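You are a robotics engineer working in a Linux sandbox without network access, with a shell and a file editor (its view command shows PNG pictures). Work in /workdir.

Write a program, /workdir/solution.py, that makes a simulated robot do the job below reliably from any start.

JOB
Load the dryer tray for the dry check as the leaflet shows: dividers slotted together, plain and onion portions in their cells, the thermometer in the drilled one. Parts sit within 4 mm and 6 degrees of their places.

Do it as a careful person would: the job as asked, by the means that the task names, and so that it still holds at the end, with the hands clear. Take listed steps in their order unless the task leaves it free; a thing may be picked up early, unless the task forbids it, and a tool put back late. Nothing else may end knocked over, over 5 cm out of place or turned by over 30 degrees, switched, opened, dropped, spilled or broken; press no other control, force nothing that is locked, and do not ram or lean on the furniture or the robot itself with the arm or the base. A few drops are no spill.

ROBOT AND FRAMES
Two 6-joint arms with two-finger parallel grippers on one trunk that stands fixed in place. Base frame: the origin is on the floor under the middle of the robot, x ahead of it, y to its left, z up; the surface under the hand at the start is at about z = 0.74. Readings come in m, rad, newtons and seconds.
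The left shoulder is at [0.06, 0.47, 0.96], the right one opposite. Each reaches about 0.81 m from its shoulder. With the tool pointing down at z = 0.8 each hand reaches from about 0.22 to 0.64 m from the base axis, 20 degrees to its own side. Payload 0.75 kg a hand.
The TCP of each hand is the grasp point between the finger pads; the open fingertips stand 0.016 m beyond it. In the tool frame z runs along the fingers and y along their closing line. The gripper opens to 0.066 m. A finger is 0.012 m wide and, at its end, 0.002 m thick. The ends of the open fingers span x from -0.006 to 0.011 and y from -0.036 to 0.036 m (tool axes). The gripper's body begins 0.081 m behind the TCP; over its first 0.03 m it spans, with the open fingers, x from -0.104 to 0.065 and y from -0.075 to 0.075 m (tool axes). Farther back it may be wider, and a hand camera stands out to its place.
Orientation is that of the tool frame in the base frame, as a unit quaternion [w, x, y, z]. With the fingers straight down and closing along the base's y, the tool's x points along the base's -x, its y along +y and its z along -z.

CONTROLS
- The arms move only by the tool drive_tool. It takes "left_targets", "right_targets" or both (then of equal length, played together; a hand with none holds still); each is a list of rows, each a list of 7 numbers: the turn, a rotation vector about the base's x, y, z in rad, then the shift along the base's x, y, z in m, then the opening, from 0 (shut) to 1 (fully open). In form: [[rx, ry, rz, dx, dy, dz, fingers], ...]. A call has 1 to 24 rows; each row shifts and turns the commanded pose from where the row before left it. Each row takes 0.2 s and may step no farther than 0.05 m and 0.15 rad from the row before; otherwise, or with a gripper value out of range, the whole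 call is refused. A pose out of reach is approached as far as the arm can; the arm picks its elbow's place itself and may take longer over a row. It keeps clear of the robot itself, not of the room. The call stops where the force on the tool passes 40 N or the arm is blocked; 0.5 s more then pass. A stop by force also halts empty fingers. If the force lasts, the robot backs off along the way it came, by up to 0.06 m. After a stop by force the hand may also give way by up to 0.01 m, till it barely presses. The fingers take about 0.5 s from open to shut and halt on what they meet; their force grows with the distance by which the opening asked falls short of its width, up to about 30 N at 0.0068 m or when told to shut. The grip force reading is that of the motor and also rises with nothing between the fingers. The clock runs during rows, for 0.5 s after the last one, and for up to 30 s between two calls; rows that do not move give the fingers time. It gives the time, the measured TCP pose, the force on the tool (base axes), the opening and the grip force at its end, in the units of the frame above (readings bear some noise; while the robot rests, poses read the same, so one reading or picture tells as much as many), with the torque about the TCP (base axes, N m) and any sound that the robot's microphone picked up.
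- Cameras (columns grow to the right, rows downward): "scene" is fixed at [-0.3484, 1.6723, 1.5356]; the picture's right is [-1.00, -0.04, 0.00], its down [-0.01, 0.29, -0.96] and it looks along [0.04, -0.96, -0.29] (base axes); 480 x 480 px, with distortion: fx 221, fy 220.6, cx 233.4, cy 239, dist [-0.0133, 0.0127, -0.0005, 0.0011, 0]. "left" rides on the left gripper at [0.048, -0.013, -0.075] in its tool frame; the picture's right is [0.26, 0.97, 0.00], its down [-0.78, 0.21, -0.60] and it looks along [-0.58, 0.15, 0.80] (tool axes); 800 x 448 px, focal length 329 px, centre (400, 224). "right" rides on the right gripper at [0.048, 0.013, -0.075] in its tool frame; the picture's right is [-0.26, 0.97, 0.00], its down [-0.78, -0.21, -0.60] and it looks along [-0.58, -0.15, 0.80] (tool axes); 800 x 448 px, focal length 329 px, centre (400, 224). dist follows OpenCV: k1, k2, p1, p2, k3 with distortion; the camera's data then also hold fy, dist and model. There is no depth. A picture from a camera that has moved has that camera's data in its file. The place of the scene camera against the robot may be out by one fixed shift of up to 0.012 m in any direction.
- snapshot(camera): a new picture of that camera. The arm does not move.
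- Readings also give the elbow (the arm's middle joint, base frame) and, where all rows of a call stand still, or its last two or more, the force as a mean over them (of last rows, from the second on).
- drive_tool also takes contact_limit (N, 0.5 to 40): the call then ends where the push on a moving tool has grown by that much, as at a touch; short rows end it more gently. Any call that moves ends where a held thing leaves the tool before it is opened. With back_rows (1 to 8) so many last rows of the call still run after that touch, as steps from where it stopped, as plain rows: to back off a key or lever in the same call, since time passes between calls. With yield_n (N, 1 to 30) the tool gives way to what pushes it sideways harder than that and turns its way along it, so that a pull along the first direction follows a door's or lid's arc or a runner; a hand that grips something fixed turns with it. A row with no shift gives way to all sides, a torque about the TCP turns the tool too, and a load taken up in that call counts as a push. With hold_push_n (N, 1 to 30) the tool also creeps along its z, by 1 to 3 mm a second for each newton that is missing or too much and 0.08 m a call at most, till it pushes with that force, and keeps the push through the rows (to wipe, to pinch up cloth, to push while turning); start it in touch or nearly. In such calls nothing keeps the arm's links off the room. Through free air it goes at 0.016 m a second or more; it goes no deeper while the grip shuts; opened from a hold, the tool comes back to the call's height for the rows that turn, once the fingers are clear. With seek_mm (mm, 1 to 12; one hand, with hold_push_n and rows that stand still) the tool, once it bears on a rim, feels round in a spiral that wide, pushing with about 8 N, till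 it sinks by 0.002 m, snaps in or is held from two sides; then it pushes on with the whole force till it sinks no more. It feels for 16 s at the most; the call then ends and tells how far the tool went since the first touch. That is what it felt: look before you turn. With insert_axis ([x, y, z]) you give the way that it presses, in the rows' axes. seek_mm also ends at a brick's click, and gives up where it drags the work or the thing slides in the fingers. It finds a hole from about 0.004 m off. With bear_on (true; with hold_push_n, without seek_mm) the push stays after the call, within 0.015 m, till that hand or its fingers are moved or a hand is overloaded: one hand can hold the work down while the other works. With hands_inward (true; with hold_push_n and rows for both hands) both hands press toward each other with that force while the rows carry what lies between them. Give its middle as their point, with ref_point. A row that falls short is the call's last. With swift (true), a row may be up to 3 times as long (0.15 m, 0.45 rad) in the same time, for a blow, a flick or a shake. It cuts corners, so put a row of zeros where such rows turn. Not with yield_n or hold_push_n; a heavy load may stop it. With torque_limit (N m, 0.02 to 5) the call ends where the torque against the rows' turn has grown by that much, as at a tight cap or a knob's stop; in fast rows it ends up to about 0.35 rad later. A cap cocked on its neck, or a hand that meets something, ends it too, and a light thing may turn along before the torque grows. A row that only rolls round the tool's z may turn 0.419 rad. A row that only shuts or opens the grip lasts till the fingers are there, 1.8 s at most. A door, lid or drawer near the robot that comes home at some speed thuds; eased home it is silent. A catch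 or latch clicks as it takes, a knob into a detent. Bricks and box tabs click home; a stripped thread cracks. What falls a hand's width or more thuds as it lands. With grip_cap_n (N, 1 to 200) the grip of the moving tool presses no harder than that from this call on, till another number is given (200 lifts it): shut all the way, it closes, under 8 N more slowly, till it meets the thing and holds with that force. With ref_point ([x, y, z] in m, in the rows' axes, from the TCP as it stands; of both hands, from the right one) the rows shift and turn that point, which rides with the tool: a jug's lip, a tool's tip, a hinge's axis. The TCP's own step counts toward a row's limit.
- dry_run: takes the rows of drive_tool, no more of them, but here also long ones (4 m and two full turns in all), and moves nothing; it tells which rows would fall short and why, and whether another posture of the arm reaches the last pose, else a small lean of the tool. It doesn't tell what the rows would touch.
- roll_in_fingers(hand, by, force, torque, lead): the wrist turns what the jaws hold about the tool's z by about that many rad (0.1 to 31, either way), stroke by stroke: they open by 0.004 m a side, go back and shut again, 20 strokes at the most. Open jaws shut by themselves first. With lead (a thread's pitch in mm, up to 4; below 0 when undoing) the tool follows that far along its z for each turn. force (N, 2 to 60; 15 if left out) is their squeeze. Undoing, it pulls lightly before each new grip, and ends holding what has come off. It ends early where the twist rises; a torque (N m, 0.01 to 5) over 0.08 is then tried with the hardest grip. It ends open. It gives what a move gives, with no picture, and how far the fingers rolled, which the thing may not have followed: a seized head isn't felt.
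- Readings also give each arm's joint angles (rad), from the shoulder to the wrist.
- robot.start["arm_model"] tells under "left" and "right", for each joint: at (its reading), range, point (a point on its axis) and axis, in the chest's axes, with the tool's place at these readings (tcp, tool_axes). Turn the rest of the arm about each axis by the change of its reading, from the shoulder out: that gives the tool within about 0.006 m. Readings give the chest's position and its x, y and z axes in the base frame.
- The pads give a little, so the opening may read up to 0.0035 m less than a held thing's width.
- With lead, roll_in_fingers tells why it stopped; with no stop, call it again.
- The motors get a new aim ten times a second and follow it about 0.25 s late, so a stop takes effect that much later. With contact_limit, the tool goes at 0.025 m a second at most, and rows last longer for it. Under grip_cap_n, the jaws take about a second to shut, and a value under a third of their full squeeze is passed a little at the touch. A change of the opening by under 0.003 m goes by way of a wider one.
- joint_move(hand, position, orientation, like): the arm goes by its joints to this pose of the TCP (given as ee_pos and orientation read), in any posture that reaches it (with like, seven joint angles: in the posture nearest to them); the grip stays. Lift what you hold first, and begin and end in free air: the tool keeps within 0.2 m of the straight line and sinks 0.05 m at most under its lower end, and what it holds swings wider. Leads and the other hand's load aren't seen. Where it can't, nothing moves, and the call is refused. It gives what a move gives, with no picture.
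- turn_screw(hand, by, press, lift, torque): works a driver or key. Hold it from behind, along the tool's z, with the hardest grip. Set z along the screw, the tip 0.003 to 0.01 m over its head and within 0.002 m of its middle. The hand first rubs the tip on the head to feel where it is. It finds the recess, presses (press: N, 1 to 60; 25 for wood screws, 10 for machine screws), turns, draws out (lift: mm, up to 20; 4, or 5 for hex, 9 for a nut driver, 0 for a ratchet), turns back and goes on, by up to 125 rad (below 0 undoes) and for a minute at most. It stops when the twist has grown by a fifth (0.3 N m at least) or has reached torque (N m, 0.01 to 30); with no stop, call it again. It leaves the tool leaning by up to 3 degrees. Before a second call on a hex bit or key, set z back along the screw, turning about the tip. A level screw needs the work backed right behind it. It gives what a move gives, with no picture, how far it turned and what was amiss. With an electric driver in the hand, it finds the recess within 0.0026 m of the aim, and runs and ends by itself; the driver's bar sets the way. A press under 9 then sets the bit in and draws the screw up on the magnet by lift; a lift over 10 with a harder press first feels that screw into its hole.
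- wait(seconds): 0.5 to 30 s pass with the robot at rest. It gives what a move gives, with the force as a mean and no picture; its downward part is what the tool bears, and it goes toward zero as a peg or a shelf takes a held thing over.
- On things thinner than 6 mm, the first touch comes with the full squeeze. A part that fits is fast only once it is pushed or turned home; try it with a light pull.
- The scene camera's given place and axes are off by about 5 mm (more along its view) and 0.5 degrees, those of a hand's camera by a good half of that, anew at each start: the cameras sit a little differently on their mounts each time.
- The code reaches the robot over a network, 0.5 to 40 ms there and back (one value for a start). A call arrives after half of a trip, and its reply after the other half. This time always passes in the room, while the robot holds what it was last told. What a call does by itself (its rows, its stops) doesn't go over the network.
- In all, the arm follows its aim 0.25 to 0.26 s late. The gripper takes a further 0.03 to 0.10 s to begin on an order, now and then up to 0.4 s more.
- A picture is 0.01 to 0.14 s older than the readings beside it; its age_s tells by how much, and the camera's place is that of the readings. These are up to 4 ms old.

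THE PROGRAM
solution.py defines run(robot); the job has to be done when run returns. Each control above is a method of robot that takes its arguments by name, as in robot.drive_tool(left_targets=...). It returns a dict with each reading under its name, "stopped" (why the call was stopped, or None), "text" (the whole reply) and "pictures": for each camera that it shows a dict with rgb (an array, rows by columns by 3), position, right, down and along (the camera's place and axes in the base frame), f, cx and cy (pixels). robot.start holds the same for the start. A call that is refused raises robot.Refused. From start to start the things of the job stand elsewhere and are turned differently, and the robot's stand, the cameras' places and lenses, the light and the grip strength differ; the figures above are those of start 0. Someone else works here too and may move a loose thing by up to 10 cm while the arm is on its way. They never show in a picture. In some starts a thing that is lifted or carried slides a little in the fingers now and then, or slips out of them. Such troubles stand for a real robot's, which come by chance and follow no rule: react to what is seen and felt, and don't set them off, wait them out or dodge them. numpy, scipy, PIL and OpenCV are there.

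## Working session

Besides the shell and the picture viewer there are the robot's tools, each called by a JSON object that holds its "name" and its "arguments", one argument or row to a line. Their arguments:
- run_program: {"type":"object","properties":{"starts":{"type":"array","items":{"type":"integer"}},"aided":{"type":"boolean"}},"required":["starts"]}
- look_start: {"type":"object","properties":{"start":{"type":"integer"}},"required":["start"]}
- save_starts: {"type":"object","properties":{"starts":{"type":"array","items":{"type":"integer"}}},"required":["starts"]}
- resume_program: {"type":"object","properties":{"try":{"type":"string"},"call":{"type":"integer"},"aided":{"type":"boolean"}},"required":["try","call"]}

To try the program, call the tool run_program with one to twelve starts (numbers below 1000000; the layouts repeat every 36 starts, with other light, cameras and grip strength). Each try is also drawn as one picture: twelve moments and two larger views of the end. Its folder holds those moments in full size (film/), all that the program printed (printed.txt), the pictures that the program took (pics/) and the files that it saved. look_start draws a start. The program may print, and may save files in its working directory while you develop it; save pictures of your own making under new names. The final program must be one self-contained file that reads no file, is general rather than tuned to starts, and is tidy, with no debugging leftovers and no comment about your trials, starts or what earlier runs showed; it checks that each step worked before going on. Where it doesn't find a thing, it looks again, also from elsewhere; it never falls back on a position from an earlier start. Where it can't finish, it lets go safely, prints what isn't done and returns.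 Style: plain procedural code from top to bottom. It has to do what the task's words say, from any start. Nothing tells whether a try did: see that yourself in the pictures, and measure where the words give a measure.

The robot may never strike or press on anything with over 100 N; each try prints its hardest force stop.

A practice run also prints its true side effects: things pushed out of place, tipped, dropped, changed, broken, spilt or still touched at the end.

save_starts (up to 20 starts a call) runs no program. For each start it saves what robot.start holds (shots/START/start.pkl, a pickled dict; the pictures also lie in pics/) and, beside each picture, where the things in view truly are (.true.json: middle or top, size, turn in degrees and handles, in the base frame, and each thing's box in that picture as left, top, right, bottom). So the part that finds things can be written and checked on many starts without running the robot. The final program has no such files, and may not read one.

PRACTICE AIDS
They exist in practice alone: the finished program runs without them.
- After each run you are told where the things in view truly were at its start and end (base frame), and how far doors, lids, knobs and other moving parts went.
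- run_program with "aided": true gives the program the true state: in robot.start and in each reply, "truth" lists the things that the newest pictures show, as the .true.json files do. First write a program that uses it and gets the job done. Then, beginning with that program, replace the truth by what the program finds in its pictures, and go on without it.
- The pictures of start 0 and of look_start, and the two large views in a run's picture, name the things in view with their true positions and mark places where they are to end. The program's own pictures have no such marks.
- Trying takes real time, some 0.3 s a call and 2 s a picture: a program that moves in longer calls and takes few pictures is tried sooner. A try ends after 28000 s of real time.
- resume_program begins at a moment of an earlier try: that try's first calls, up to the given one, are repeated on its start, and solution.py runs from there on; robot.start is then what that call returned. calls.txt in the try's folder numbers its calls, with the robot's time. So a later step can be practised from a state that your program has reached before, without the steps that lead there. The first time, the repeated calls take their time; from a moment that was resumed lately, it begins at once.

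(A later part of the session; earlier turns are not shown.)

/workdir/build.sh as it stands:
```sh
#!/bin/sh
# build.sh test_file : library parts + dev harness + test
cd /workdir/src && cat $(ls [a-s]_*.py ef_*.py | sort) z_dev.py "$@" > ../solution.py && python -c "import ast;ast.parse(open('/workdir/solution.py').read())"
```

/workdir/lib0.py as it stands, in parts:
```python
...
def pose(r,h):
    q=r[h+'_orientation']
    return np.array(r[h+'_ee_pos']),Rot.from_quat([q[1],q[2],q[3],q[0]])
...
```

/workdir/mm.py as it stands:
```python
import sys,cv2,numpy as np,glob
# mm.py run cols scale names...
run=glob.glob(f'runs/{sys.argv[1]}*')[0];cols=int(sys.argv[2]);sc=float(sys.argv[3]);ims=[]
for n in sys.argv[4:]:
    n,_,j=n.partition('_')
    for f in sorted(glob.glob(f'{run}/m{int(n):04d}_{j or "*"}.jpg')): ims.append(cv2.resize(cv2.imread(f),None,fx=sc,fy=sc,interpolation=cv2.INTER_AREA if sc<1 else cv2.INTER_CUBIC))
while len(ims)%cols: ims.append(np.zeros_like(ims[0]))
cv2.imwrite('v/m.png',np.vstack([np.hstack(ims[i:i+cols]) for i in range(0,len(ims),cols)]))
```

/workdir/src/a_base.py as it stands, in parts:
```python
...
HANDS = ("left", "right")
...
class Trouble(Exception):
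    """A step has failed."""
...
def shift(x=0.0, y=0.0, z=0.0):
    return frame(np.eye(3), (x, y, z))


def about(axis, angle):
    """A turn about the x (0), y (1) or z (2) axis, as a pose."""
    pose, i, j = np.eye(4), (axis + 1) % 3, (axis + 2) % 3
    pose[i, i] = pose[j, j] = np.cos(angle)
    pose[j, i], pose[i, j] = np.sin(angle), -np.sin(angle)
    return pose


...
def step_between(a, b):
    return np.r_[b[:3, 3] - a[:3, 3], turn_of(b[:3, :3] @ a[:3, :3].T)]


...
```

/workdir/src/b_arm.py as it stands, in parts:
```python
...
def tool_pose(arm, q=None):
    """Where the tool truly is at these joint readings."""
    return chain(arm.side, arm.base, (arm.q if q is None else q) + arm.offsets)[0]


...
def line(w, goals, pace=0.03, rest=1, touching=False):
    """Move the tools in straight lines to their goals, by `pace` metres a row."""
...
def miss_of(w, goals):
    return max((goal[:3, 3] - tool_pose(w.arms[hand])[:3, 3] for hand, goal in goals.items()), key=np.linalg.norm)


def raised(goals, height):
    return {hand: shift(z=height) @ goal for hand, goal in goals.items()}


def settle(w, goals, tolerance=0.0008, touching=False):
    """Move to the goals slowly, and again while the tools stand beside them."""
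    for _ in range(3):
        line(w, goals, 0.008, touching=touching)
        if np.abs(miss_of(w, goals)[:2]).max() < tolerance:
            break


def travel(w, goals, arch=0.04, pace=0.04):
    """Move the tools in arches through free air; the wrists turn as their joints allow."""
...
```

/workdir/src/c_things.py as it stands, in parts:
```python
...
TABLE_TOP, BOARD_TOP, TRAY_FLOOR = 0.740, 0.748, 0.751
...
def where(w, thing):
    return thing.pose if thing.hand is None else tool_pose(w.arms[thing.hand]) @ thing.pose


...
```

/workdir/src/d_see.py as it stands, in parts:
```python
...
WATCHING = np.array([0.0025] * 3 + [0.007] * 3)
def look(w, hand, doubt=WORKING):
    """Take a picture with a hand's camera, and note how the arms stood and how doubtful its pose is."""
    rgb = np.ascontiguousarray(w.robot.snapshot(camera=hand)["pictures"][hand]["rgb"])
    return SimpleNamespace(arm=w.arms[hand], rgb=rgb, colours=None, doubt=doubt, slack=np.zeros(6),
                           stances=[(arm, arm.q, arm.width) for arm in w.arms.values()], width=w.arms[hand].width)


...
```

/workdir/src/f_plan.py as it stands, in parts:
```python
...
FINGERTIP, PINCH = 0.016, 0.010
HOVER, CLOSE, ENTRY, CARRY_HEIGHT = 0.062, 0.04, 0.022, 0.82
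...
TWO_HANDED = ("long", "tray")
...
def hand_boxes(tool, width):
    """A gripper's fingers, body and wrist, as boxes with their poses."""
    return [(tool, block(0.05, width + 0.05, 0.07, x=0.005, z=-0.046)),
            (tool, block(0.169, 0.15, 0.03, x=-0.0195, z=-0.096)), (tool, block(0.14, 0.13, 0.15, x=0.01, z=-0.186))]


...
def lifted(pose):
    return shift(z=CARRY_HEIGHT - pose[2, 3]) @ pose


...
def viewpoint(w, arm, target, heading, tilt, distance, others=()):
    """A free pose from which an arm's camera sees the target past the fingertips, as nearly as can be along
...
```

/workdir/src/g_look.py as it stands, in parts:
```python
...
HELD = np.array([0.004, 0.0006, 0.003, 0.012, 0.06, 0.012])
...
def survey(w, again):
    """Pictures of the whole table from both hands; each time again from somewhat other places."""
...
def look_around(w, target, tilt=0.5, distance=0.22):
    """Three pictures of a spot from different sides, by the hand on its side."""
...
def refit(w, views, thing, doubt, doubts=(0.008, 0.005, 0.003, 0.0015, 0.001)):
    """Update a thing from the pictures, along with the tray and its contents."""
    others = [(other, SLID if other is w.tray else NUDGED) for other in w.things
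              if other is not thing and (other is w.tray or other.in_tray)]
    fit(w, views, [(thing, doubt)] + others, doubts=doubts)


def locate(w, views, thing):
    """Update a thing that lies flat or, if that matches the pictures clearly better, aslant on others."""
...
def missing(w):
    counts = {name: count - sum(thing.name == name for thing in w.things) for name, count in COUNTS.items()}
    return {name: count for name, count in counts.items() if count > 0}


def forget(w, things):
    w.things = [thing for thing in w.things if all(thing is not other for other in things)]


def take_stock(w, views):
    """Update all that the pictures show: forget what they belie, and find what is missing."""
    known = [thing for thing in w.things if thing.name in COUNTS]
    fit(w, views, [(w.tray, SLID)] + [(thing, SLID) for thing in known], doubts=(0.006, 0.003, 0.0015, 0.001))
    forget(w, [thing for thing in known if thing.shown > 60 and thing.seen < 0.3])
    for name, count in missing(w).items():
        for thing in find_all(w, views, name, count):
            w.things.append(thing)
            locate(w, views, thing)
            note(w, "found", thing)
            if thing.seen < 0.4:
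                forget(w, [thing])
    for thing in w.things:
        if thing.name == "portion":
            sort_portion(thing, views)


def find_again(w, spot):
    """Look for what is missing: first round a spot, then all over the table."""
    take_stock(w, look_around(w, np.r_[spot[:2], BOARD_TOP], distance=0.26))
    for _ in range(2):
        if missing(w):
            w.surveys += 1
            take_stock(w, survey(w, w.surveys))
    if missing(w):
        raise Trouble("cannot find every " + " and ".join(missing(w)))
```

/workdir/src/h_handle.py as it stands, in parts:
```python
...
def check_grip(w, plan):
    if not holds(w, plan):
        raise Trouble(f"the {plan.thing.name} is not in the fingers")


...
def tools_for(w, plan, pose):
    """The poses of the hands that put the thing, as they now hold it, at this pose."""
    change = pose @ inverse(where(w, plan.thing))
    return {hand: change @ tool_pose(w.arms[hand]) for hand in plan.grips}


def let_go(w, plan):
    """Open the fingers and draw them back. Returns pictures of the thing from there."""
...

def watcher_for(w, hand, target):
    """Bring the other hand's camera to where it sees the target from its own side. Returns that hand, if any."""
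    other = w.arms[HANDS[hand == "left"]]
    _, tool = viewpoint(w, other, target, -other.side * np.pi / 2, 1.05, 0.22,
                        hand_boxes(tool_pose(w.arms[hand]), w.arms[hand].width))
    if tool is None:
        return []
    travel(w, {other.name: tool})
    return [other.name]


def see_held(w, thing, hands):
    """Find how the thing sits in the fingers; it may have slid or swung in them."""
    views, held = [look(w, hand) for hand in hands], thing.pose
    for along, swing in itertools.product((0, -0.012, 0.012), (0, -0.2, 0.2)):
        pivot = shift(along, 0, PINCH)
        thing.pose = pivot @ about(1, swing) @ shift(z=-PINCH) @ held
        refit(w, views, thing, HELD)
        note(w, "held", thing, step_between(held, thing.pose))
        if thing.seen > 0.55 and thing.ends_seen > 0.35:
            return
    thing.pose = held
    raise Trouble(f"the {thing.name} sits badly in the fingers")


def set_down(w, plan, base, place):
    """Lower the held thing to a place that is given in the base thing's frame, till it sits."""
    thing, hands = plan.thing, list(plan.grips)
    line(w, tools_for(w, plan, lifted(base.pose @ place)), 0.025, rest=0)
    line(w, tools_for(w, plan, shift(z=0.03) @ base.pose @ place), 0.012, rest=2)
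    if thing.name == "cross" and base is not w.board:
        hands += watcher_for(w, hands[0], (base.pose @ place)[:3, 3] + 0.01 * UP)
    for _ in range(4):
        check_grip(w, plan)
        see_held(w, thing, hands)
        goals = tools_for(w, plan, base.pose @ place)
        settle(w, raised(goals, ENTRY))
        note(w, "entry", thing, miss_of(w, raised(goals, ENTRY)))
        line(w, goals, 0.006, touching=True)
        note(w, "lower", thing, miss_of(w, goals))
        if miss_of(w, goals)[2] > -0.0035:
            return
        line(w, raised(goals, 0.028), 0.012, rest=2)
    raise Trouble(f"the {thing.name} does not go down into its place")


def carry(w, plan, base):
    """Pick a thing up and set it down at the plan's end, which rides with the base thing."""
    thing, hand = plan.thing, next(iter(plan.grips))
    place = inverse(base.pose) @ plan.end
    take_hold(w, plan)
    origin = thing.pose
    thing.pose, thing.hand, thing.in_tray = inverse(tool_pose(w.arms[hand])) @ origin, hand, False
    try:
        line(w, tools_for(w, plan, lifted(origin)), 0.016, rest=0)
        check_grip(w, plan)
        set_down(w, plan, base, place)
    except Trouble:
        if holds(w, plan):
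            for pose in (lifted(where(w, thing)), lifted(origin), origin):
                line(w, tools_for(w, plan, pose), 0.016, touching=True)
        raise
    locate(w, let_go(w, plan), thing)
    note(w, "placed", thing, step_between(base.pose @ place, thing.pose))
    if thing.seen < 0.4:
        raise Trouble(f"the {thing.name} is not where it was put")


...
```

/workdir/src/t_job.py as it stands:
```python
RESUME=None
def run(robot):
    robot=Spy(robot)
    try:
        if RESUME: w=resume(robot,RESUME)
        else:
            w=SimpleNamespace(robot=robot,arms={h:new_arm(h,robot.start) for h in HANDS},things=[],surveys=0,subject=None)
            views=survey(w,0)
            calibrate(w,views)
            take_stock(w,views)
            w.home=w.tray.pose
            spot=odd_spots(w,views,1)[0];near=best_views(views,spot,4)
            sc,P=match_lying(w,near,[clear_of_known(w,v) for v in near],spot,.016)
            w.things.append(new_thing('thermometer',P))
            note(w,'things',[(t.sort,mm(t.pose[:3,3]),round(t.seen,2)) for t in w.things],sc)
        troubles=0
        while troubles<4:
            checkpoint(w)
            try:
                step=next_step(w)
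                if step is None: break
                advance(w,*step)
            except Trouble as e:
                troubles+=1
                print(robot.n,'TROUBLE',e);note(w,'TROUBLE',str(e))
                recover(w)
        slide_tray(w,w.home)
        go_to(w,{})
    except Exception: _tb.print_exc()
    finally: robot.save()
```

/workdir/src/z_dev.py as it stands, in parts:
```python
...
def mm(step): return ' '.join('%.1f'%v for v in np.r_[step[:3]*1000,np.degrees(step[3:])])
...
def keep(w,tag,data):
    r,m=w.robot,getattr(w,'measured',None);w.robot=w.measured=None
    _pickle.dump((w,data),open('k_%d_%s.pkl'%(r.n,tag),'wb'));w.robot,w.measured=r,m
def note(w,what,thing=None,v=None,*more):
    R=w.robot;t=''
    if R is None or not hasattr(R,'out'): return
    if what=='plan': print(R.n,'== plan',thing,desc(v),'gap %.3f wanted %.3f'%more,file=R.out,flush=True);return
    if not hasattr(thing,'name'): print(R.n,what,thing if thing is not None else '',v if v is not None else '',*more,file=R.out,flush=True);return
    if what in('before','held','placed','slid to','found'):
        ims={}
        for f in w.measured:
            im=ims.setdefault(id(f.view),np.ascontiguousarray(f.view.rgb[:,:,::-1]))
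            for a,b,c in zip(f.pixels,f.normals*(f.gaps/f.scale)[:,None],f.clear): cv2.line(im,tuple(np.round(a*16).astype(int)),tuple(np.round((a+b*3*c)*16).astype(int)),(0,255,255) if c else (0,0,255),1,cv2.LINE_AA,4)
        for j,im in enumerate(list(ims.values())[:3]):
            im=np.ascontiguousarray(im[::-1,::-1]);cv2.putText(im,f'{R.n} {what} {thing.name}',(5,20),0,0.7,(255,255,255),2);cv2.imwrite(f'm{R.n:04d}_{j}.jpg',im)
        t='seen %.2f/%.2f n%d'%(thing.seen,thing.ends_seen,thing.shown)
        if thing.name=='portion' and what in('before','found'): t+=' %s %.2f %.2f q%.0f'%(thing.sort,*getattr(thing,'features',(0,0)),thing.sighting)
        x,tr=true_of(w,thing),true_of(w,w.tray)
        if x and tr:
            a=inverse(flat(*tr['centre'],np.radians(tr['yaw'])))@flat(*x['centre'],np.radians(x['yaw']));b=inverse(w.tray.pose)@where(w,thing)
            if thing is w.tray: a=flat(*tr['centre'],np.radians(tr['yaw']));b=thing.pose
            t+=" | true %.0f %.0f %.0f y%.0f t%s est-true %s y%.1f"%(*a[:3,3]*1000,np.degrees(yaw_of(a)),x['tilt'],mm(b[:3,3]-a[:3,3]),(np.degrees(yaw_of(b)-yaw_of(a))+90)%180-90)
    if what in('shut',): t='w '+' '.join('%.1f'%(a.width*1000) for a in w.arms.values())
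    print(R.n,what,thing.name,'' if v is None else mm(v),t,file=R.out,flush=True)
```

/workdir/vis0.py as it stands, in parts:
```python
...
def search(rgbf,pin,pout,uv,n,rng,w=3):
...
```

```bash
cd /workdir && cat > /tmp/ed.py <<'EOF'
def sub(path,a,b,cnt=1):
    path='/workdir/src/'+path if not path.startswith('/') else path
    s=open(path).read()
    assert a in s,(path,a)
    open(path,'w').write(s.replace(a,b) if cnt==0 else s.replace(a,b,cnt))
def fn(path,name,new):
    "replace a whole top-level def"
    import re
    path='/workdir/src/'+path
    s=open(path).read()
    m=re.search(r'^def '+name+r'\(.*?(?=^\S|\Z)',s,re.S|re.M)
    m=re.search(r'^def '+name+r'\([^\n]*\n(?:(?:[ \t][^\n]*)?\n)*',s,re.M)
    assert m,(path,name)
    open(path,'w').write(s[:m.start()]+(new.strip('\n')+'\n\n\n' if new.strip() else '')+s[m.end():])
EOF
cp /tmp/ed.py /workdir/ed.py; python - <<'EOF'
from ed import *
H='h_handle.py'
fn(H,'watcher_for','''
def watchers_for(w, hand, target):
    """Bring the other hand's camera to where it sees the target from its own side. Returns that hand, if any."""
    other = w.arms[HANDS[hand == "left"]]
    _, tool = viewpoint(w, other, target, -other.side * np.pi / 2, 1.0, 0.22,
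                        hand_boxes(tool_pose(w.arms[hand]), w.arms[hand].width))
    if tool is None:
        return []
    travel(w, {other.name: tool})
    return [other.name]
''')
fn(H,'see_held','''
def see_held(w, plan, watchers):
    """Find how the thing sits in the fingers; it may have slid or swung in them."""
    thing, held = plan.thing, plan.thing.pose
    views = [look(w, hand) for hand in plan.grips] + [look(w, hand, WATCHING) for hand in watchers]
    if thing.name in TWO_HANDED:
        refit(w, views, thing, HELD / 4)
        note(w, "held", thing, step_between(held, thing.pose))
        return
    for along, swing in itertools.product((0, -0.012, 0.012), (0, -0.2, 0.2)):
        thing.pose = shift(along, 0, PINCH) @ about(1, swing) @ shift(z=-PINCH) @ held
        refit(w, views, thing, HELD)
        note(w, "held", thing, step_between(held, thing.pose))
        if thing.seen > 0.55 and thing.ends_seen > 0.3:
            return
    thing.pose = held
    raise Trouble(f"the {thing.name} sits badly in the fingers")
''')
fn(H,'set_down','''
def set_down(w, plan, base, place):
    """Lower the held thing to a place in the base thing's frame, till it sits. Returns any hand that watches."""
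    thing, watchers = plan.thing, []
    line(w, tools_for(w, plan, lifted(base.pose @ place)), 0.025, rest=0)
    line(w, tools_for(w, plan, shift(z=0.03) @ base.pose @ place), 0.012, rest=2)
    if thing.name == "cross" and base is not w.board:
        watchers = watchers_for(w, thing.hand, where(w, thing)[:3, 3])
    for _ in range(4):
        check_grip(w, plan)
        see_held(w, plan, watchers)
        goals = tools_for(w, plan, base.pose @ place)
        settle(w, raised(goals, ENTRY))
        note(w, "entry", thing, miss_of(w, raised(goals, ENTRY)))
        line(w, goals, 0.006, touching=True)
        note(w, "lower", thing, miss_of(w, goals))
        if miss_of(w, goals)[2] > -0.005:
            return watchers
        line(w, raised(goals, 0.028), 0.012, rest=2)
    raise Trouble(f"the {thing.name} does not go down into its place")
''')
sub(H,'        set_down(w, plan, base, place)\n','        watchers = set_down(w, plan, base, place)\n')
sub(H,'locate(w, let_go(w, plan), thing)','locate(w, let_go(w, plan) + [look(w, hand, WATCHING) for hand in watchers], thing)')
K='k_job.py'
sub(K,'''        forget(w, [thing])
        find_again(w, thing.pose[:3, 3])
''','''        find_again(w, thing)
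''')
fn('g_look.py','find_again','''
def find_again(w, lost=None):
    """Look for what is missing: first round where a lost thing was, then all over the table."""
    if lost:
        views = look_around(w, np.r_[lost.pose[:2, 3], BOARD_TOP], distance=0.26)
        locate(w, views, lost)
        note(w, "found", lost)
        if lost.seen < 0.55 or lost.ends_seen < 0.3:
            forget(w, [lost])
        take_stock(w, views)
    for _ in range(2):
        if missing(w):
            w.surveys += 1
            take_stock(w, survey(w, w.surveys))
    if missing(w):
        raise Trouble("cannot find every " + " and ".join(missing(w)))
''')
sub('z_dev.py',"""mm(v),t,file=R.out""","""mm(v),t,*['%.2f'%x for x in more],file=R.out""")
sub('z_dev.py',"    if what in('before','held','placed','slid to','found'):\n","    if what in('before','held','placed','slid to','found'):\n        if what!='found' or len(w.measured)<60: keep(w,what.split()[0],(thing,[SimpleNamespace(**{**v.__dict__,'colours':None}) for v in {id(f.view):f.view for f in w.measured}.values()],R.truth))\n")
EOF
./build.sh t_job.py && python -c "import solution" && df -h /workdir | tail -1
```

```text
/dev/vda        252G  2.6G   79G   4% /
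```

{"name": "run_program", "arguments": {
  "starts": [37,53],
  "aided": true
}}

```text
start 37: the program ran to its end; ended at 527 s after 342 calls; force stops 0; side effects: none; picture: runs/015_start37/film.png
truly, at the start (base frame, m): dryer tray middle [0.579, 0.02, 0.758], turned -90.0 degrees; long divider middle [0.431, 0.02, 0.756], turned -90.0 degrees; cross divider middle [0.348, 0.135, 0.756], turned -90.0 degrees; cross divider middle [0.348, -0.095, 0.756], turned -90.0 degrees; cross divider middle [0.388, 0.135, 0.756], turned -90.0 degrees; cross divider middle [0.388, -0.095, 0.756], turned -90.0 degrees; plain beef portion middle [0.331, 0.331, 0.759], turned -86.0 degrees; plain beef portion middle [0.406, 0.425, 0.759], turned -3.0 degrees; plain beef portion middle [0.449, 0.54, 0.751], turned -1.0 degrees; plain beef portion middle [0.565, 0.509, 0.755], turned -69.0 degrees; onion beef portion middle [0.386, -0.295, 0.759], turned 3.0 degrees; onion beef portion middle [0.345, -0.452, 0.756], turned -74.0 degrees; onion beef portion middle [0.448, -0.507, 0.751], turned -105.0 degrees; onion beef portion middle [0.507, -0.36, 0.759], turned 99.0 degrees; onion beef portion middle [0.626, -0.295, 0.759], turned 3.0 degrees; drilled onion portion middle [0.623, -0.424, 0.759], turned -178.0 degrees
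truly, at the end (base frame, m): dryer tray middle [0.521, 0.025, 0.758], turned -90.0 degrees; long divider middle [0.524, 0.028, 0.759], turned -90.0 degrees; cross divider middle [0.523, 0.176, 0.759], turned -179.0 degrees; cross divider middle [0.525, -0.12, 0.759], turned -180.0 degrees; cross divider middle [0.523, 0.077, 0.759], turned -179.0 degrees; cross divider middle [0.524, -0.021, 0.759], turned -180.0 degrees; plain beef portion middle [0.331, 0.331, 0.759], turned -86.0 degrees; plain beef portion middle [0.406, 0.425, 0.759], turned -3.0 degrees; plain beef portion middle [0.449, 0.54, 0.751], turned -1.0 degrees; plain beef portion middle [0.565, 0.509, 0.755], turned -69.0 degrees; onion beef portion middle [0.386, -0.295, 0.759], turned 3.0 degrees; onion beef portion middle [0.345, -0.452, 0.756], turned -74.0 degrees; onion beef portion middle [0.448, -0.507, 0.751], turned -105.0 degrees; onion beef portion middle [0.507, -0.36, 0.759], turned 99.0 degrees; onion beef portion middle [0.626, -0.295, 0.759], turned 3.0 degrees; drilled onion portion middle [0.623, -0.424, 0.759], turned -178.0 degrees
239 TROUBLE the long does not go down into its place
290 TROUBLE the long does not go down into its place
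309 TROUBLE the fingers are held up on their way to the long
326 TROUBLE the long is not where it was
Traceback (most recent call last):
  File "solution.py", line 1559, in run
    slide_tray(w,w.home)
    ~~~~~~~~~~^^^^^^^^^^
  File "solution.py", line 1382, in slide_tray
    slide(w, plan)
    ~~~~~^^^^^^^^^
  File "solution.py", line 1308, in slide
    take_hold(w, plan)
    ~~~~~~~~~^^^^^^^^^
  File "solution.py", line 1196, in take_hold
    raise Trouble(f"the {thing.name} is not where it was")
<run_path>.Trouble: the tray is not where it was
calls 342 pictures 100 real s 559 cpu 98

start 53: the program ran to its end; ended at 399 s after 264 calls; force stops 0; side effects: none; picture: runs/015_start53/film.png
truly, at the start (base frame, m): dryer tray middle [0.528, 0.027, 0.758], turned -90.0 degrees; long divider middle [0.38, 0.027, 0.756], turned -90.0 degrees; cross divider middle [0.298, 0.143, 0.756], turned -90.0 degrees; cross divider middle [0.297, -0.087, 0.756], turned -90.0 degrees; cross divider middle [0.338, 0.142, 0.756], turned -90.0 degrees; cross divider middle [0.337, -0.088, 0.756], turned -90.0 degrees; plain beef portion middle [0.462, 0.41, 0.759], turned -74.0 degrees; plain beef portion middle [0.357, 0.432, 0.759], turned -3.0 degrees; plain beef portion middle [0.672, 0.38, 0.756], turned -6.0 degrees; plain beef portion middle [0.444, 0.544, 0.751], turned -35.0 degrees; onion beef portion middle [0.334, -0.288, 0.759], turned 3.0 degrees; onion beef portion middle [0.548, -0.492, 0.751], turned 63.0 degrees; onion beef portion middle [0.454, -0.288, 0.759], turned -5.0 degrees; onion beef portion middle [0.541, -0.374, 0.759], turned -9.0 degrees; onion beef portion middle [0.39, -0.378, 0.759], turned -20.0 degrees; drilled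 onion portion middle [0.399, -0.482, 0.751], turned -175.0 degrees
truly, at the end (base frame, m): dryer tray middle [0.528, 0.026, 0.758], turned -90.0 degrees; long divider middle [0.529, 0.028, 0.759], turned -90.0 degrees; cross divider middle [0.298, 0.143, 0.756], turned -90.0 degrees; cross divider middle [0.297, -0.087, 0.756], turned -90.0 degrees; cross divider middle [0.529, 0.078, 0.759], turned 180.0 degrees; cross divider middle [0.528, -0.022, 0.759], turned -180.0 degrees; plain beef portion middle [0.462, 0.41, 0.759], turned -74.0 degrees; plain beef portion middle [0.357, 0.432, 0.759], turned -3.0 degrees; plain beef portion middle [0.672, 0.38, 0.756], turned -6.0 degrees; plain beef portion middle [0.444, 0.544, 0.751], turned -35.0 degrees; onion beef portion middle [0.334, -0.288, 0.759], turned 3.0 degrees; onion beef portion middle [0.39, -0.378, 0.759], turned -20.0 degrees; drilled onion portion middle [0.399, -0.482, 0.751], turned -175.0 degrees; green board middle [0.453, 0.027, 0.744], turned -90.0 degrees; thermometer stand middle [0.587, 0.386, 0.758], turned -90.0 degrees; blue t-shirt middle [0.803, 0.193, 0.778]
81 TROUBLE the cross is not where it was
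94 TROUBLE the cross is not where it was
203 TROUBLE the tray is not where it was
247 TROUBLE the fingers are held up on their way to the long
Traceback (most recent call last):
  File "solution.py", line 1559, in run
    slide_tray(w,w.home)
    ~~~~~~~~~~^^^^^^^^^^
  File "solution.py", line 1382, in slide_tray
    slide(w, plan)
    ~~~~~^^^^^^^^^
  File "solution.py", line 1308, in slide
    take_hold(w, plan)
    ~~~~~~~~~^^^^^^^^^
  File "solution.py", line 1196, in take_hold
    raise Trouble(f"the {thing.name} is not where it was")
<run_path>.Trouble: the tray is not where it was
calls 264 pictures 91 real s 425 cpu 85
```

```bash
cd /workdir && cat runs/015_start37/notes.txt | grep -v checkpoint | cut -c1-150 | head -120
```

```text
30 things [('board', '510.4 22.5 743.1', np.float64(0.92)), ('tray', '585.1 23.0 758.8', np.float64(0.63)), ('long', '437.3 21.8 756.1', np.float64(0.
30 == plan long left lean5 off190 yaw-89 right lean10 off-215 yaw90 cost 0.5 from 437.3 21.8 756.1 gap 0.006 wanted 0.145
35 before long 1.3 0.9 -0.0 0.0 -0.0 0.0 seen 0.82/0.49 n522 | true -0 -148 -2 y0 t0 est-true -1.0 1.8 -0.8 y-0.0
38 down long 2.7 -0.9 -0.1 
39 shut long -1.0 0.5 -1.0 w 1.8 1.9
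44 held long 0.3 0.2 -0.3 -0.1 0.1 -0.2 seen 0.78/0.92 n64 | true 0 0 31 y0 t0 est-true -0.7 0.1 -1.0 y0.1
47 entry long 0.5 -0.8 0.4 
48 lower long -1.0 -0.0 -1.8 
53 aslant long 1.2 -1.3 1.0 0.5 -0.9 0.2  0.89
53 level long 1.5 -1.2 -1.9 0.1 0.0 0.2  0.79
53 placed long 1.1 -0.5 -0.3 -0.0 -0.0 0.4 seen 0.79/0.36 n328 | true 1 0 1 y0 t0 est-true -0.5 1.1 -0.8 y0.4
53 == plan cross right lean40 off-23 yaw0 cost 3.8 from 393.2 136.4 756.1 gap 0.061 wanted 0.146
58 before tray -1.0 0.9 -0.0 0.0 0.0 0.2 seen 0.82/0.85 n99 | true 579 20 758 y-90 t0 est-true 5.6 3.6 0.8 y0.6
62 down tray -2.5 -0.3 -2.9 
63 shut tray -2.3 -0.8 -2.9 w 6.2 6.0
66 slid tray -1.3 -0.6 -1.9 
71 slid to tray 3.5 1.7 0.0 -0.0 0.0 0.3 seen 0.86/0.87 n148 | true 521 21 758 y-90 t0 est-true 6.6 3.3 0.8 y0.8
71 == plan cross right lean20 off-23 yaw0 cost 1.4 from 394.9 -93.3 756.1 gap 0.002 wanted 0.088
74 before cross 1.4 0.4 0.0 0.0 -0.0 0.0 seen 0.56/0.56 n183 | true 116 -133 -2 y0 t0 est-true -1.5 0.8 -0.7 y-0.1
76 down cross 0.6 0.3 0.6 
77 shut cross 1.4 -0.3 0.8 w 66.1 2.2
83 held cross -0.0 0.3 0.4 0.4 0.7 -0.1 seen 0.63/0.78 n182 | true 51 3 28 y-89 t1 est-true 0.2 0.5 -1.8 y-0.8
84 entry cross 0.3 0.2 -0.9 
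85 lower cross 0.3 -1.0 -3.6 
90 aslant cross -0.5 -0.6 -4.5 -3.2 -0.1 0.2  0.89
90 level cross -0.3 -0.3 -4.3 -0.3 0.4 0.0  0.85
90 placed cross -1.0 0.5 -0.5 0.0 -0.0 -0.2 seen 0.85/0.63 n214 | true 50 1 1 y-89 t0 est-true 0.3 -0.3 -0.9 y-0.8
90 == plan cross left lean10 off-17 yaw0 cost 0.6 from 393.2 136.4 756.1 gap 0.002 wanted 0.087
94 before cross -1.2 1.2 -0.0 -0.0 0.0 -0.3 seen 0.84/0.46 n187 | true -114 -133 -2 y0 t0 est-true -0.9 -0.3 -0.8 y-0.4
96 down cross -1.4 -0.0 -3.6 
97 shut cross -2.0 -0.3 -3.6 w 1.9 65.8
103 held cross 1.1 -0.1 0.2 -0.7 0.3 -0.1 seen 0.69/0.76 n186 | true -49 -3 28 y-90 t0 est-true 1.7 -0.4 -2.0 y0.9
105 entry cross -0.3 -0.7 1.2 
106 lower cross -0.6 -0.3 -2.3 
111 aslant cross -0.9 -0.6 -3.4 2.0 -0.8 -0.6  0.92
111 level cross -0.9 -0.8 -2.8 0.2 -0.0 -0.5  0.85
111 placed cross -0.7 -0.3 -0.6 -0.0 -0.0 -0.2 seen 0.85/0.71 n216 | true -49 1 1 y-90 t0 est-true 1.0 0.1 -0.9 y0.1
111 == plan cross right lean0 off-17 yaw0 cost 0.4 from 354.9 -93.3 756.0 gap 0.034 wanted 0.087
114 before cross 0.8 0.4 -0.0 -0.0 -0.0 0.1 seen 0.78/0.54 n194 | true 116 -173 -2 y0 t0 est-true -0.6 -0.3 -0.9 y-0.3
116 down cross 0.3 -1.0 -0.4 
117 shut cross 1.0 -0.3 0.5 w 65.8 2.2
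123 held cross 0.7 0.0 0.3 0.3 0.3 -0.1 seen 0.82/0.75 n174 | true 150 3 30 y-90 t1 est-true 0.2 -1.8 -1.1 y-0.3
125 entry cross -0.3 -0.5 -1.5 
126 lower cross -0.6 0.8 -1.7 
131 aslant cross 0.6 -0.3 -2.6 -3.0 -0.2 0.5  0.85
131 level cross 0.4 -0.2 -2.4 -0.2 0.3 0.5  0.85
131 placed cross -0.8 -0.9 -0.6 0.0 0.0 0.2 seen 0.85/0.69 n235 | true 151 3 1 y-89 t0 est-true -1.3 -1.1 -0.9 y-0.3
131 == plan cross left lean0 off17 yaw0 cost 0.4 from 353.3 136.5 756.0 gap 0.036 wanted 0.089
135 before cross -1.4 0.7 -0.0 0.0 0.0 -0.2 seen 0.92/0.83 n180 | true -114 -173 -2 y0 t0 est-true -3.4 -1.5 -0.9 y-0.3
137 down cross -0.1 0.3 -0.1 
138 shut cross -0.2 0.3 0.4 w 1.8 66.1
144 held cross 1.0 0.8 1.0 -0.5 0.2 -0.4 seen 0.80/0.76 n179 | true -150 1 30 y-90 t0 est-true -8.8 -0.4 -1.6 y0.8
146 entry cross 0.2 -0.1 1.5 
147 lower cross 0.7 1.2 -0.9 
152 aslant cross -0.1 -0.0 -2.7 2.1 0.4 -0.5  0.90
152 level cross -0.4 -0.4 -1.6 0.1 -0.1 -0.5  0.86
152 placed cross -1.3 -1.7 -0.7 -0.0 0.0 -0.4 seen 0.86/0.76 n207 | true -146 0 1 y-90 t0 est-true -5.4 -0.4 -0.9 y0.0
152 == plan long left lean-5 off190 yaw-89 right lean-5 off-190 yaw-89 cost 0.3 from 529.5 21.7 759.2 gap inf wanted 0.088
157 before long -0.8 0.3 0.0 -0.0 -0.0 -0.3 seen 0.67/0.33 n214 | true 2 2 1 y1 t0 est-true -1.6 -1.0 -0.7 y-0.7
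160 down long 0.9 0.4 0.3 
161 shut long 1.0 0.2 1.4 w 1.8 1.7
164 slid long -1.3 -2.6 0.1 
169 slid to long -0.2 2.8 0.0 -0.0 0.0 0.0 seen 0.71/0.00 n200 | true 3 0 1 y0 t0 est-true -0.5 -0.5 -0.5 y0.1
174 before long 0.2 0.2 0.0 0.0 0.0 0.5 seen 0.64/0.63 n219 | true 3 0 1 y0 t0 est-true -1.1 0.3 -0.5 y0.7
176 down long -1.7 0.2 -2.7 
177 shut long -2.7 -0.2 -2.5 w 1.9 1.7
180 slid long 1.0 0.4 0.2 
185 slid to long 1.1 -0.1 0.0 0.0 -0.0 -0.2 seen 0.86/0.63 n208 | true 0 2 1 y0 t0 est-true 8.2 -0.9 -0.5 y-0.2
190 before long -0.4 -0.3 0.0 -0.0 -0.0 -0.5 seen 0.67/0.71 n219 | true 0 2 1 y0 t0 est-true 2.9 -1.2 -0.5 y-0.5
192 down long -1.6 0.2 -2.5 
193 shut long -1.6 -0.3 -2.3 w 2.1 1.7
195 slid long -0.4 1.0 -1.6 
200 slid to long -0.4 -2.6 0.0 -0.0 0.0 -0.0 seen 0.75/0.85 n217 | true -3 0 1 y0 t0 est-true 30.3 0.2 -0.5 y-0.3
200 == plan long left lean0 off190 yaw90 right lean5 off-190 yaw90 cost 0.3 from 527.4 29.4 759.4 gap 0.033 wanted 0.087
205 before long -0.1 0.6 0.0 0.0 0.0 0.6 seen 0.58/0.64 n234 | true -3 0 1 y0 t0 est-true 37.6 0.0 -0.5 y0.1
209 down long -0.1 1.6 -3.0 
210 shut long -0.2 1.6 -2.7 w 1.6 1.9
215 held long 0.1 -0.0 -0.2 -0.0 1.0 -0.2 seen 0.30/0.33 n49 | true -38 2 32 y1 t0 est-true 37.3 -1.1 -0.1 y-0.6
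218 entry long -0.2 0.5 0.6 
219 lower long -1.3 0.4 -13.4 
222 held long 0.2 0.0 0.1 -0.0 -0.4 0.0 seen 0.34/0.33 n51 | true -38 0 27 y1 t1 est-true 37.5 -0.3 -0.5 y-0.9
224 entry long 0.5 -0.4 -1.8 
225 lower long -4.2 0.1 -15.0 
228 held long -0.1 0.0 0.1 -0.0 -0.2 0.1 seen 0.31/0.33 n49 | true -37 1 28 y0 t2 est-true 37.7 -1.1 2.7 y-0.3
229 entry long -0.0 0.3 -3.8 
230 lower long -2.1 0.5 -14.8 
233 held long 0.0 0.0 -0.3 -0.0 0.4 -0.4 seen 0.30/0.00 n48 | true -40 -2 21 y1 t2 est-true 38.0 -2.4 2.3 y-0.3
234 entry long 0.3 -0.3 -3.7 
235 lower long -3.5 0.5 -14.1 
239 TROUBLE the long does not go down into its place 
252 aslant long 1.2 -2.6 -0.3 -0.3 -0.7 -0.4  0.85
252 level long 2.3 -0.4 -2.9 -0.1 -0.1 -0.3  0.75
252 found long  seen 0.75/0.56 n288 | true -3 2 1 y1 t0 est-true 35.9 0.4 -0.9 y-1.1
252 == plan long left lean-5 off190 yaw-89 right lean-25 off-110 yaw-89 cost 2.0 from 530.3 30.6 759.1 gap 0.034 wanted 0.087
256 before long -1.0 -0.4 0.0 -0.0 -0.0 -0.2 seen 0.65/0.38 n267 | true -3 2 1 y1 t0 est-true 37.6 -0.2 -0.9 y-1.1
258 down long -0.4 1.1 -0.1 
259 shut long -1.6 0.3 -0.5 w 1.7 1.7
264 held long -0.0 0.1 0.0 -0.0 0.4 0.1 seen 0.51/0.00 n62 | true -39 0 33 y0 t0 est-true 38.1 -1.0 -1.1 y-0.4
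267 entry long -0.5 0.1 -0.9 
268 lower long -4.0 0.9 -17.3 
271 held long -0.0 0.0 0.1 -0.0 0.1 0.1 seen 0.62/0.00 n50 | true -37 -1 25 y0 t1 est-true 38.3 0.7 4.4 y0.1
272 entry long -0.7 -0.0 -6.5 
273 lower long -5.5 -0.4 -17.3 
276 held long 0.0 -0.1 -0.1 -0.0 -0.5 0.0 seen 0.69/0.00 n49 | true -38 -1 20 y0 t1 est-true 37.7 -1.7 3.4 y-0.2
279 entry long 1.5 -0.6 -2.4 
280 lower long -5.9 -0.9 -15.4 
283 held long 0.0 -0.0 -0.1 -0.0 -0.1 0.1 seen 0.56/0.00 n56 | true -38 0 22 y0 t2 est-true 37.5 0.4 4.1 y0.2
285 entry long 0.5 0.7 -0.5 
286 lower long -4.9 0.0 -15.2 
290 TROUBLE the long does not go down into its place 
302 aslant long -1.9 -3.9 -1.3 -0.4 8.1 0.1  0.83
302 level long -0.4 -2.3 -2.2 -0.3 -0.0 0.1  0.71
302 found long  seen 0.71/0.74 n247 | true -3 3 1 y0 t0 est-true 40.4 -0.3 -0.8 y-0.2
302 == plan long left lean-5 off190 yaw-89 right lean-25 off-110 yaw-89 cost 2.1 from 530.4 28.3 759.1 gap 0.034 wanted 0.087
307 before long -0.8 1.9 0.0 -0.0 -0.0 -0.1 seen 0.67/0.37 n260 | true -3 3 1 y0 t0 est-true 36.9 -1.3 -0.8 y-0.1
309 down long 2.8 1.7 3.8 
309 TROUBLE the fingers are held up on their way to the long 
321 aslant long -0.6 -4.9 1.0 -0.1 8.2 0.1  0.77
321 level long 0.9 -3.7 -0.1 0.0 0.0 0.1  0.72
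321 found long  seen 0.72/0.65 n236 | true -3 3 1 y0 t0 est-true 41.5 -0.4 -0.8 y-0.1
```

```bash
cd /workdir && cat runs/015_start53/notes.txt | grep -v checkpoint | cut -c1-150 | head -100
```

```text
30 things [('board', '450.6 25.9 743.1', np.float64(0.83)), ('tray', '525.6 25.2 758.7', np.float64(0.57)), ('long', '377.5 26.5 756.1', np.float64(0.
30 == plan long left lean0 off190 yaw-90 right lean0 off-190 yaw89 cost 0.0 from 377.5 26.5 756.1 gap 0.006 wanted 0.086
34 before long 1.6 0.4 -0.0 0.0 -0.0 -0.0 seen 0.82/0.69 n510 | true -0 -148 -2 y0 t0 est-true -0.4 1.4 -0.6 y-0.1
38 down long -0.0 -1.4 -1.0 
39 shut long -0.3 -0.6 2.0 w 2.0 1.8
44 held long 0.0 0.4 -1.1 -0.1 -0.2 0.1 seen 0.87/0.00 n41 | true 0 3 33 y0 t0 est-true -0.6 -0.9 -0.8 y0.0
47 entry long 0.5 -0.3 2.3 
48 lower long -2.0 -0.7 -5.5 
51 held long -0.0 0.0 0.0 -0.0 -0.3 0.0 seen 0.38/0.00 n50 | true 0 1 30 y0 t1 est-true -0.8 -3.0 -1.2 y-0.0
54 entry long 1.3 0.6 1.4 
55 lower long 0.9 1.3 0.7 
60 aslant long 2.5 0.9 2.0 2.2 -2.0 0.8  0.92
60 level long 2.7 -0.0 0.1 0.0 -0.2 0.6  0.85
60 placed long 1.8 -1.3 -0.2 0.0 -0.0 0.7 seen 0.85/0.61 n331 | true 2 1 1 y0 t0 est-true -0.7 0.8 -0.7 y0.7
65 before long -1.1 0.8 0.0 -0.0 0.0 0.3 seen 0.74/0.72 n256 | true 2 1 1 y0 t0 est-true -1.3 0.1 -0.7 y0.8
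69 down long 0.2 -0.1 -3.1 
70 shut long 2.3 -0.5 2.1 w 2.2 1.9
73 slid long 0.4 -0.6 -0.2 
78 slid to long -1.5 0.8 -0.0 -0.0 0.0 0.5 seen 0.84/0.92 n258 | true -1 -1 1 y0 t0 est-true 0.3 -0.0 -0.5 y0.3
78 == plan cross right lean25 off-17 yaw0 cost 1.5 from 333.7 -88.0 756.0 gap 0.060 wanted 0.085
81 before cross 1.2 -0.0 -0.0 -0.0 -0.0 -0.0 seen 0.61/0.17 n165 | true 114 -191 -2 y0 t0 est-true 2.1 -0.0 -0.7 y-0.1
81 TROUBLE the cross is not where it was 
91 aslant cross -0.6 0.1 0.2 0.3 -0.7 0.1  0.76
91 level cross -0.5 0.2 0.0 -0.0 0.0 -0.0  0.77
91 found cross  seen 0.77/0.70 n457 | true 114 -191 -2 y0 t0 est-true 0.1 -0.0 -0.7 y0.1
91 == plan cross right lean25 off-17 yaw0 cost 1.5 from 334.1 -88.0 756.0 gap 0.061 wanted 0.086
94 before cross 0.6 -2.5 -0.0 0.0 -0.0 -0.3 seen 0.64/0.00 n166 | true 114 -191 -2 y0 t0 est-true 2.3 0.1 -0.7 y-0.4
94 TROUBLE the cross is not where it was 
104 aslant cross -1.1 2.4 1.4 -0.1 -0.9 0.2  0.77
104 level cross -0.5 2.4 -0.0 -0.0 0.0 0.3  0.76
104 found cross  seen 0.76/0.76 n468 | true 114 -191 -2 y0 t0 est-true 0.4 0.2 -0.8 y0.1
104 == plan cross right lean25 off-17 yaw0 cost 1.5 from 334.0 -88.0 756.0 gap 0.061 wanted 0.086
107 before cross 0.7 1.5 -0.0 -0.0 -0.0 0.1 seen 0.74/0.67 n163 | true 114 -191 -2 y0 t0 est-true 0.6 0.4 -0.8 y-0.0
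111 down cross 1.6 0.4 -2.3 
112 shut cross 0.8 -0.3 -2.4 w 66.0 2.0
118 held cross 2.3 0.1 1.5 -0.6 2.0 -0.3 seen 0.81/0.71 n176 | true 48 -4 28 y-89 t2 est-true 0.4 -0.7 -1.8 y0.3
121 entry cross 0.3 -1.5 1.2 
122 lower cross 0.2 1.3 -2.1 
127 aslant cross 0.6 0.0 -3.1 -3.5 -0.1 0.3  0.93
127 level cross 1.3 0.4 -2.8 0.1 0.4 0.0  0.80
127 placed cross -0.5 -1.2 -0.9 -3.5 -0.5 0.2 seen 0.93/0.71 n196 | true 50 -1 1 y-90 t0 est-true -0.4 -0.3 -1.1 y1.0
127 == plan cross left lean10 off-17 yaw0 cost 0.6 from 335.1 142.7 756.0 gap 0.062 wanted 0.086
131 before cross -0.3 0.9 -0.0 0.0 0.0 -0.1 seen 0.82/0.46 n185 | true -116 -190 -2 y0 t0 est-true -1.2 -1.7 -0.8 y0.5
133 down cross 0.6 -0.9 -0.9 
134 shut cross 1.1 -0.8 -0.6 w 1.6 65.9
140 held cross 2.5 1.0 -2.0 0.2 0.1 0.4 seen 0.64/0.79 n173 | true -53 -6 24 y-90 t1 est-true -4.0 1.3 0.7 y0.4
143 entry cross 0.5 1.3 -0.5 
144 lower cross 0.6 -0.1 -1.1 
149 aslant cross -0.5 0.8 -2.7 3.1 -0.0 0.2  0.91
149 level cross -0.4 0.6 -1.7 -0.0 -0.1 0.1  0.87
149 placed cross -1.1 -0.7 -0.7 -0.0 -0.0 0.1 seen 0.87/0.60 n220 | true -51 -1 1 y-90 t0 est-true 4.3 -0.5 -0.8 y0.5
153 before cross 0.6 -1.7 0.0 -0.0 0.0 0.3 seen 0.69/0.75 n145 | true -51 -1 1 y-90 t0 est-true 1.2 -1.1 -0.8 y0.5
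156 down cross -0.9 -1.5 -0.9 
157 shut cross -0.9 -1.4 -0.5 w 1.7 65.9
163 held cross -0.9 -0.9 -0.1 -0.5 0.4 0.4 seen 0.66/0.72 n192 | true -58 -1 34 y-89 t1 est-true 1.0 -0.9 -1.1 y-0.8
166 entry cross 1.3 -0.9 3.6 
167 lower cross -1.8 1.0 -2.7 
172 aslant cross 0.1 -0.6 -5.9 -2.9 1.2 1.3  0.83
172 level cross -1.8 0.2 -3.5 0.2 0.4 1.3  0.80
172 placed cross -1.3 -1.5 -0.7 -0.0 -0.0 1.7 seen 0.80/0.44 n217 | true -51 1 1 y-89 t0 est-true 5.6 -2.3 -0.8 y0.7
175 before cross 3.1 -0.5 0.0 -0.0 0.0 0.0 seen 0.89/0.67 n138 | true -51 1 1 y-89 t0 est-true 10.1 -1.1 -0.8 y0.8
177 down cross -1.0 0.1 -1.3 
178 shut cross -2.4 1.2 -1.4 w 1.8 65.9
184 held cross 0.6 1.9 0.1 0.0 0.3 0.4 seen 0.68/0.70 n188 | true -54 -1 34 y-90 t1 est-true 1.3 -0.9 -1.3 y-0.3
187 entry cross -0.2 1.8 1.0 
188 lower cross -3.0 1.5 -6.3 
191 held cross 0.0 0.1 0.4 -0.1 -0.3 -0.0 seen 0.68/0.77 n195 | true -51 2 34 y-91 t1 est-true -0.1 -0.5 -1.6 y0.3
192 entry cross 0.1 0.6 -0.9 
193 lower cross 0.5 -0.3 0.4 
198 aslant cross -0.7 -0.9 -1.1 -4.7 1.0 -0.0  0.87
198 level cross -1.0 -0.9 -0.3 -0.1 0.1 -0.1  0.81
198 placed cross -1.0 -0.9 -0.7 -0.0 -0.0 0.1 seen 0.81/0.67 n226 | true -52 1 1 y-90 t0 est-true 5.0 -1.0 -0.8 y-0.3
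198 == plan cross right lean-30 off-17 yaw179 cost 3.4 from 524.4 -26.1 758.7 gap 0.100 wanted 0.085
203 before tray 0.8 8.0 -0.0 -0.0 0.0 0.2 seen 0.61/0.00 n100 | true 528 26 758 y-90 t0 est-true -2.4 9.4 0.8 y-0.3
203 TROUBLE the tray is not where it was 
240 == plan long left lean-5 off190 yaw89 right lean-5 off-190 yaw-90 cost 0.4 from 527.2 26.2 758.6 gap 0.101 wanted 0.086
244 before long -2.4 0.1 0.0 0.0 0.0 0.0 seen 0.73/0.89 n203 | true -2 1 1 y0 t0 est-true 32.5 -1.5 -0.7 y-0.1
247 down long -2.6 -1.7 -5.3 
247 TROUBLE the fingers are held up on their way to the long 
260 aslant long 0.2 -2.2 0.9 -0.3 7.4 -0.1  0.78
260 level long 0.4 -4.6 0.4 -0.0 0.0 -0.0  0.78
260 found long  seen 0.78/0.82 n284 | true -2 1 1 y0 t0 est-true 44.9 -0.8 -0.3 y-0.1
264 before tray 0.7 23.9 -0.0 -0.0 0.0 0.2 seen 0.51/0.00 n108 | true 528 26 758 y-90 t0 est-true -2.0 62.2 0.4 y-0.3
```

```bash
cd /workdir && python mm.py 015_start53 2 0.9 81 94 107 127 && echo ok
```

```text
ok
```

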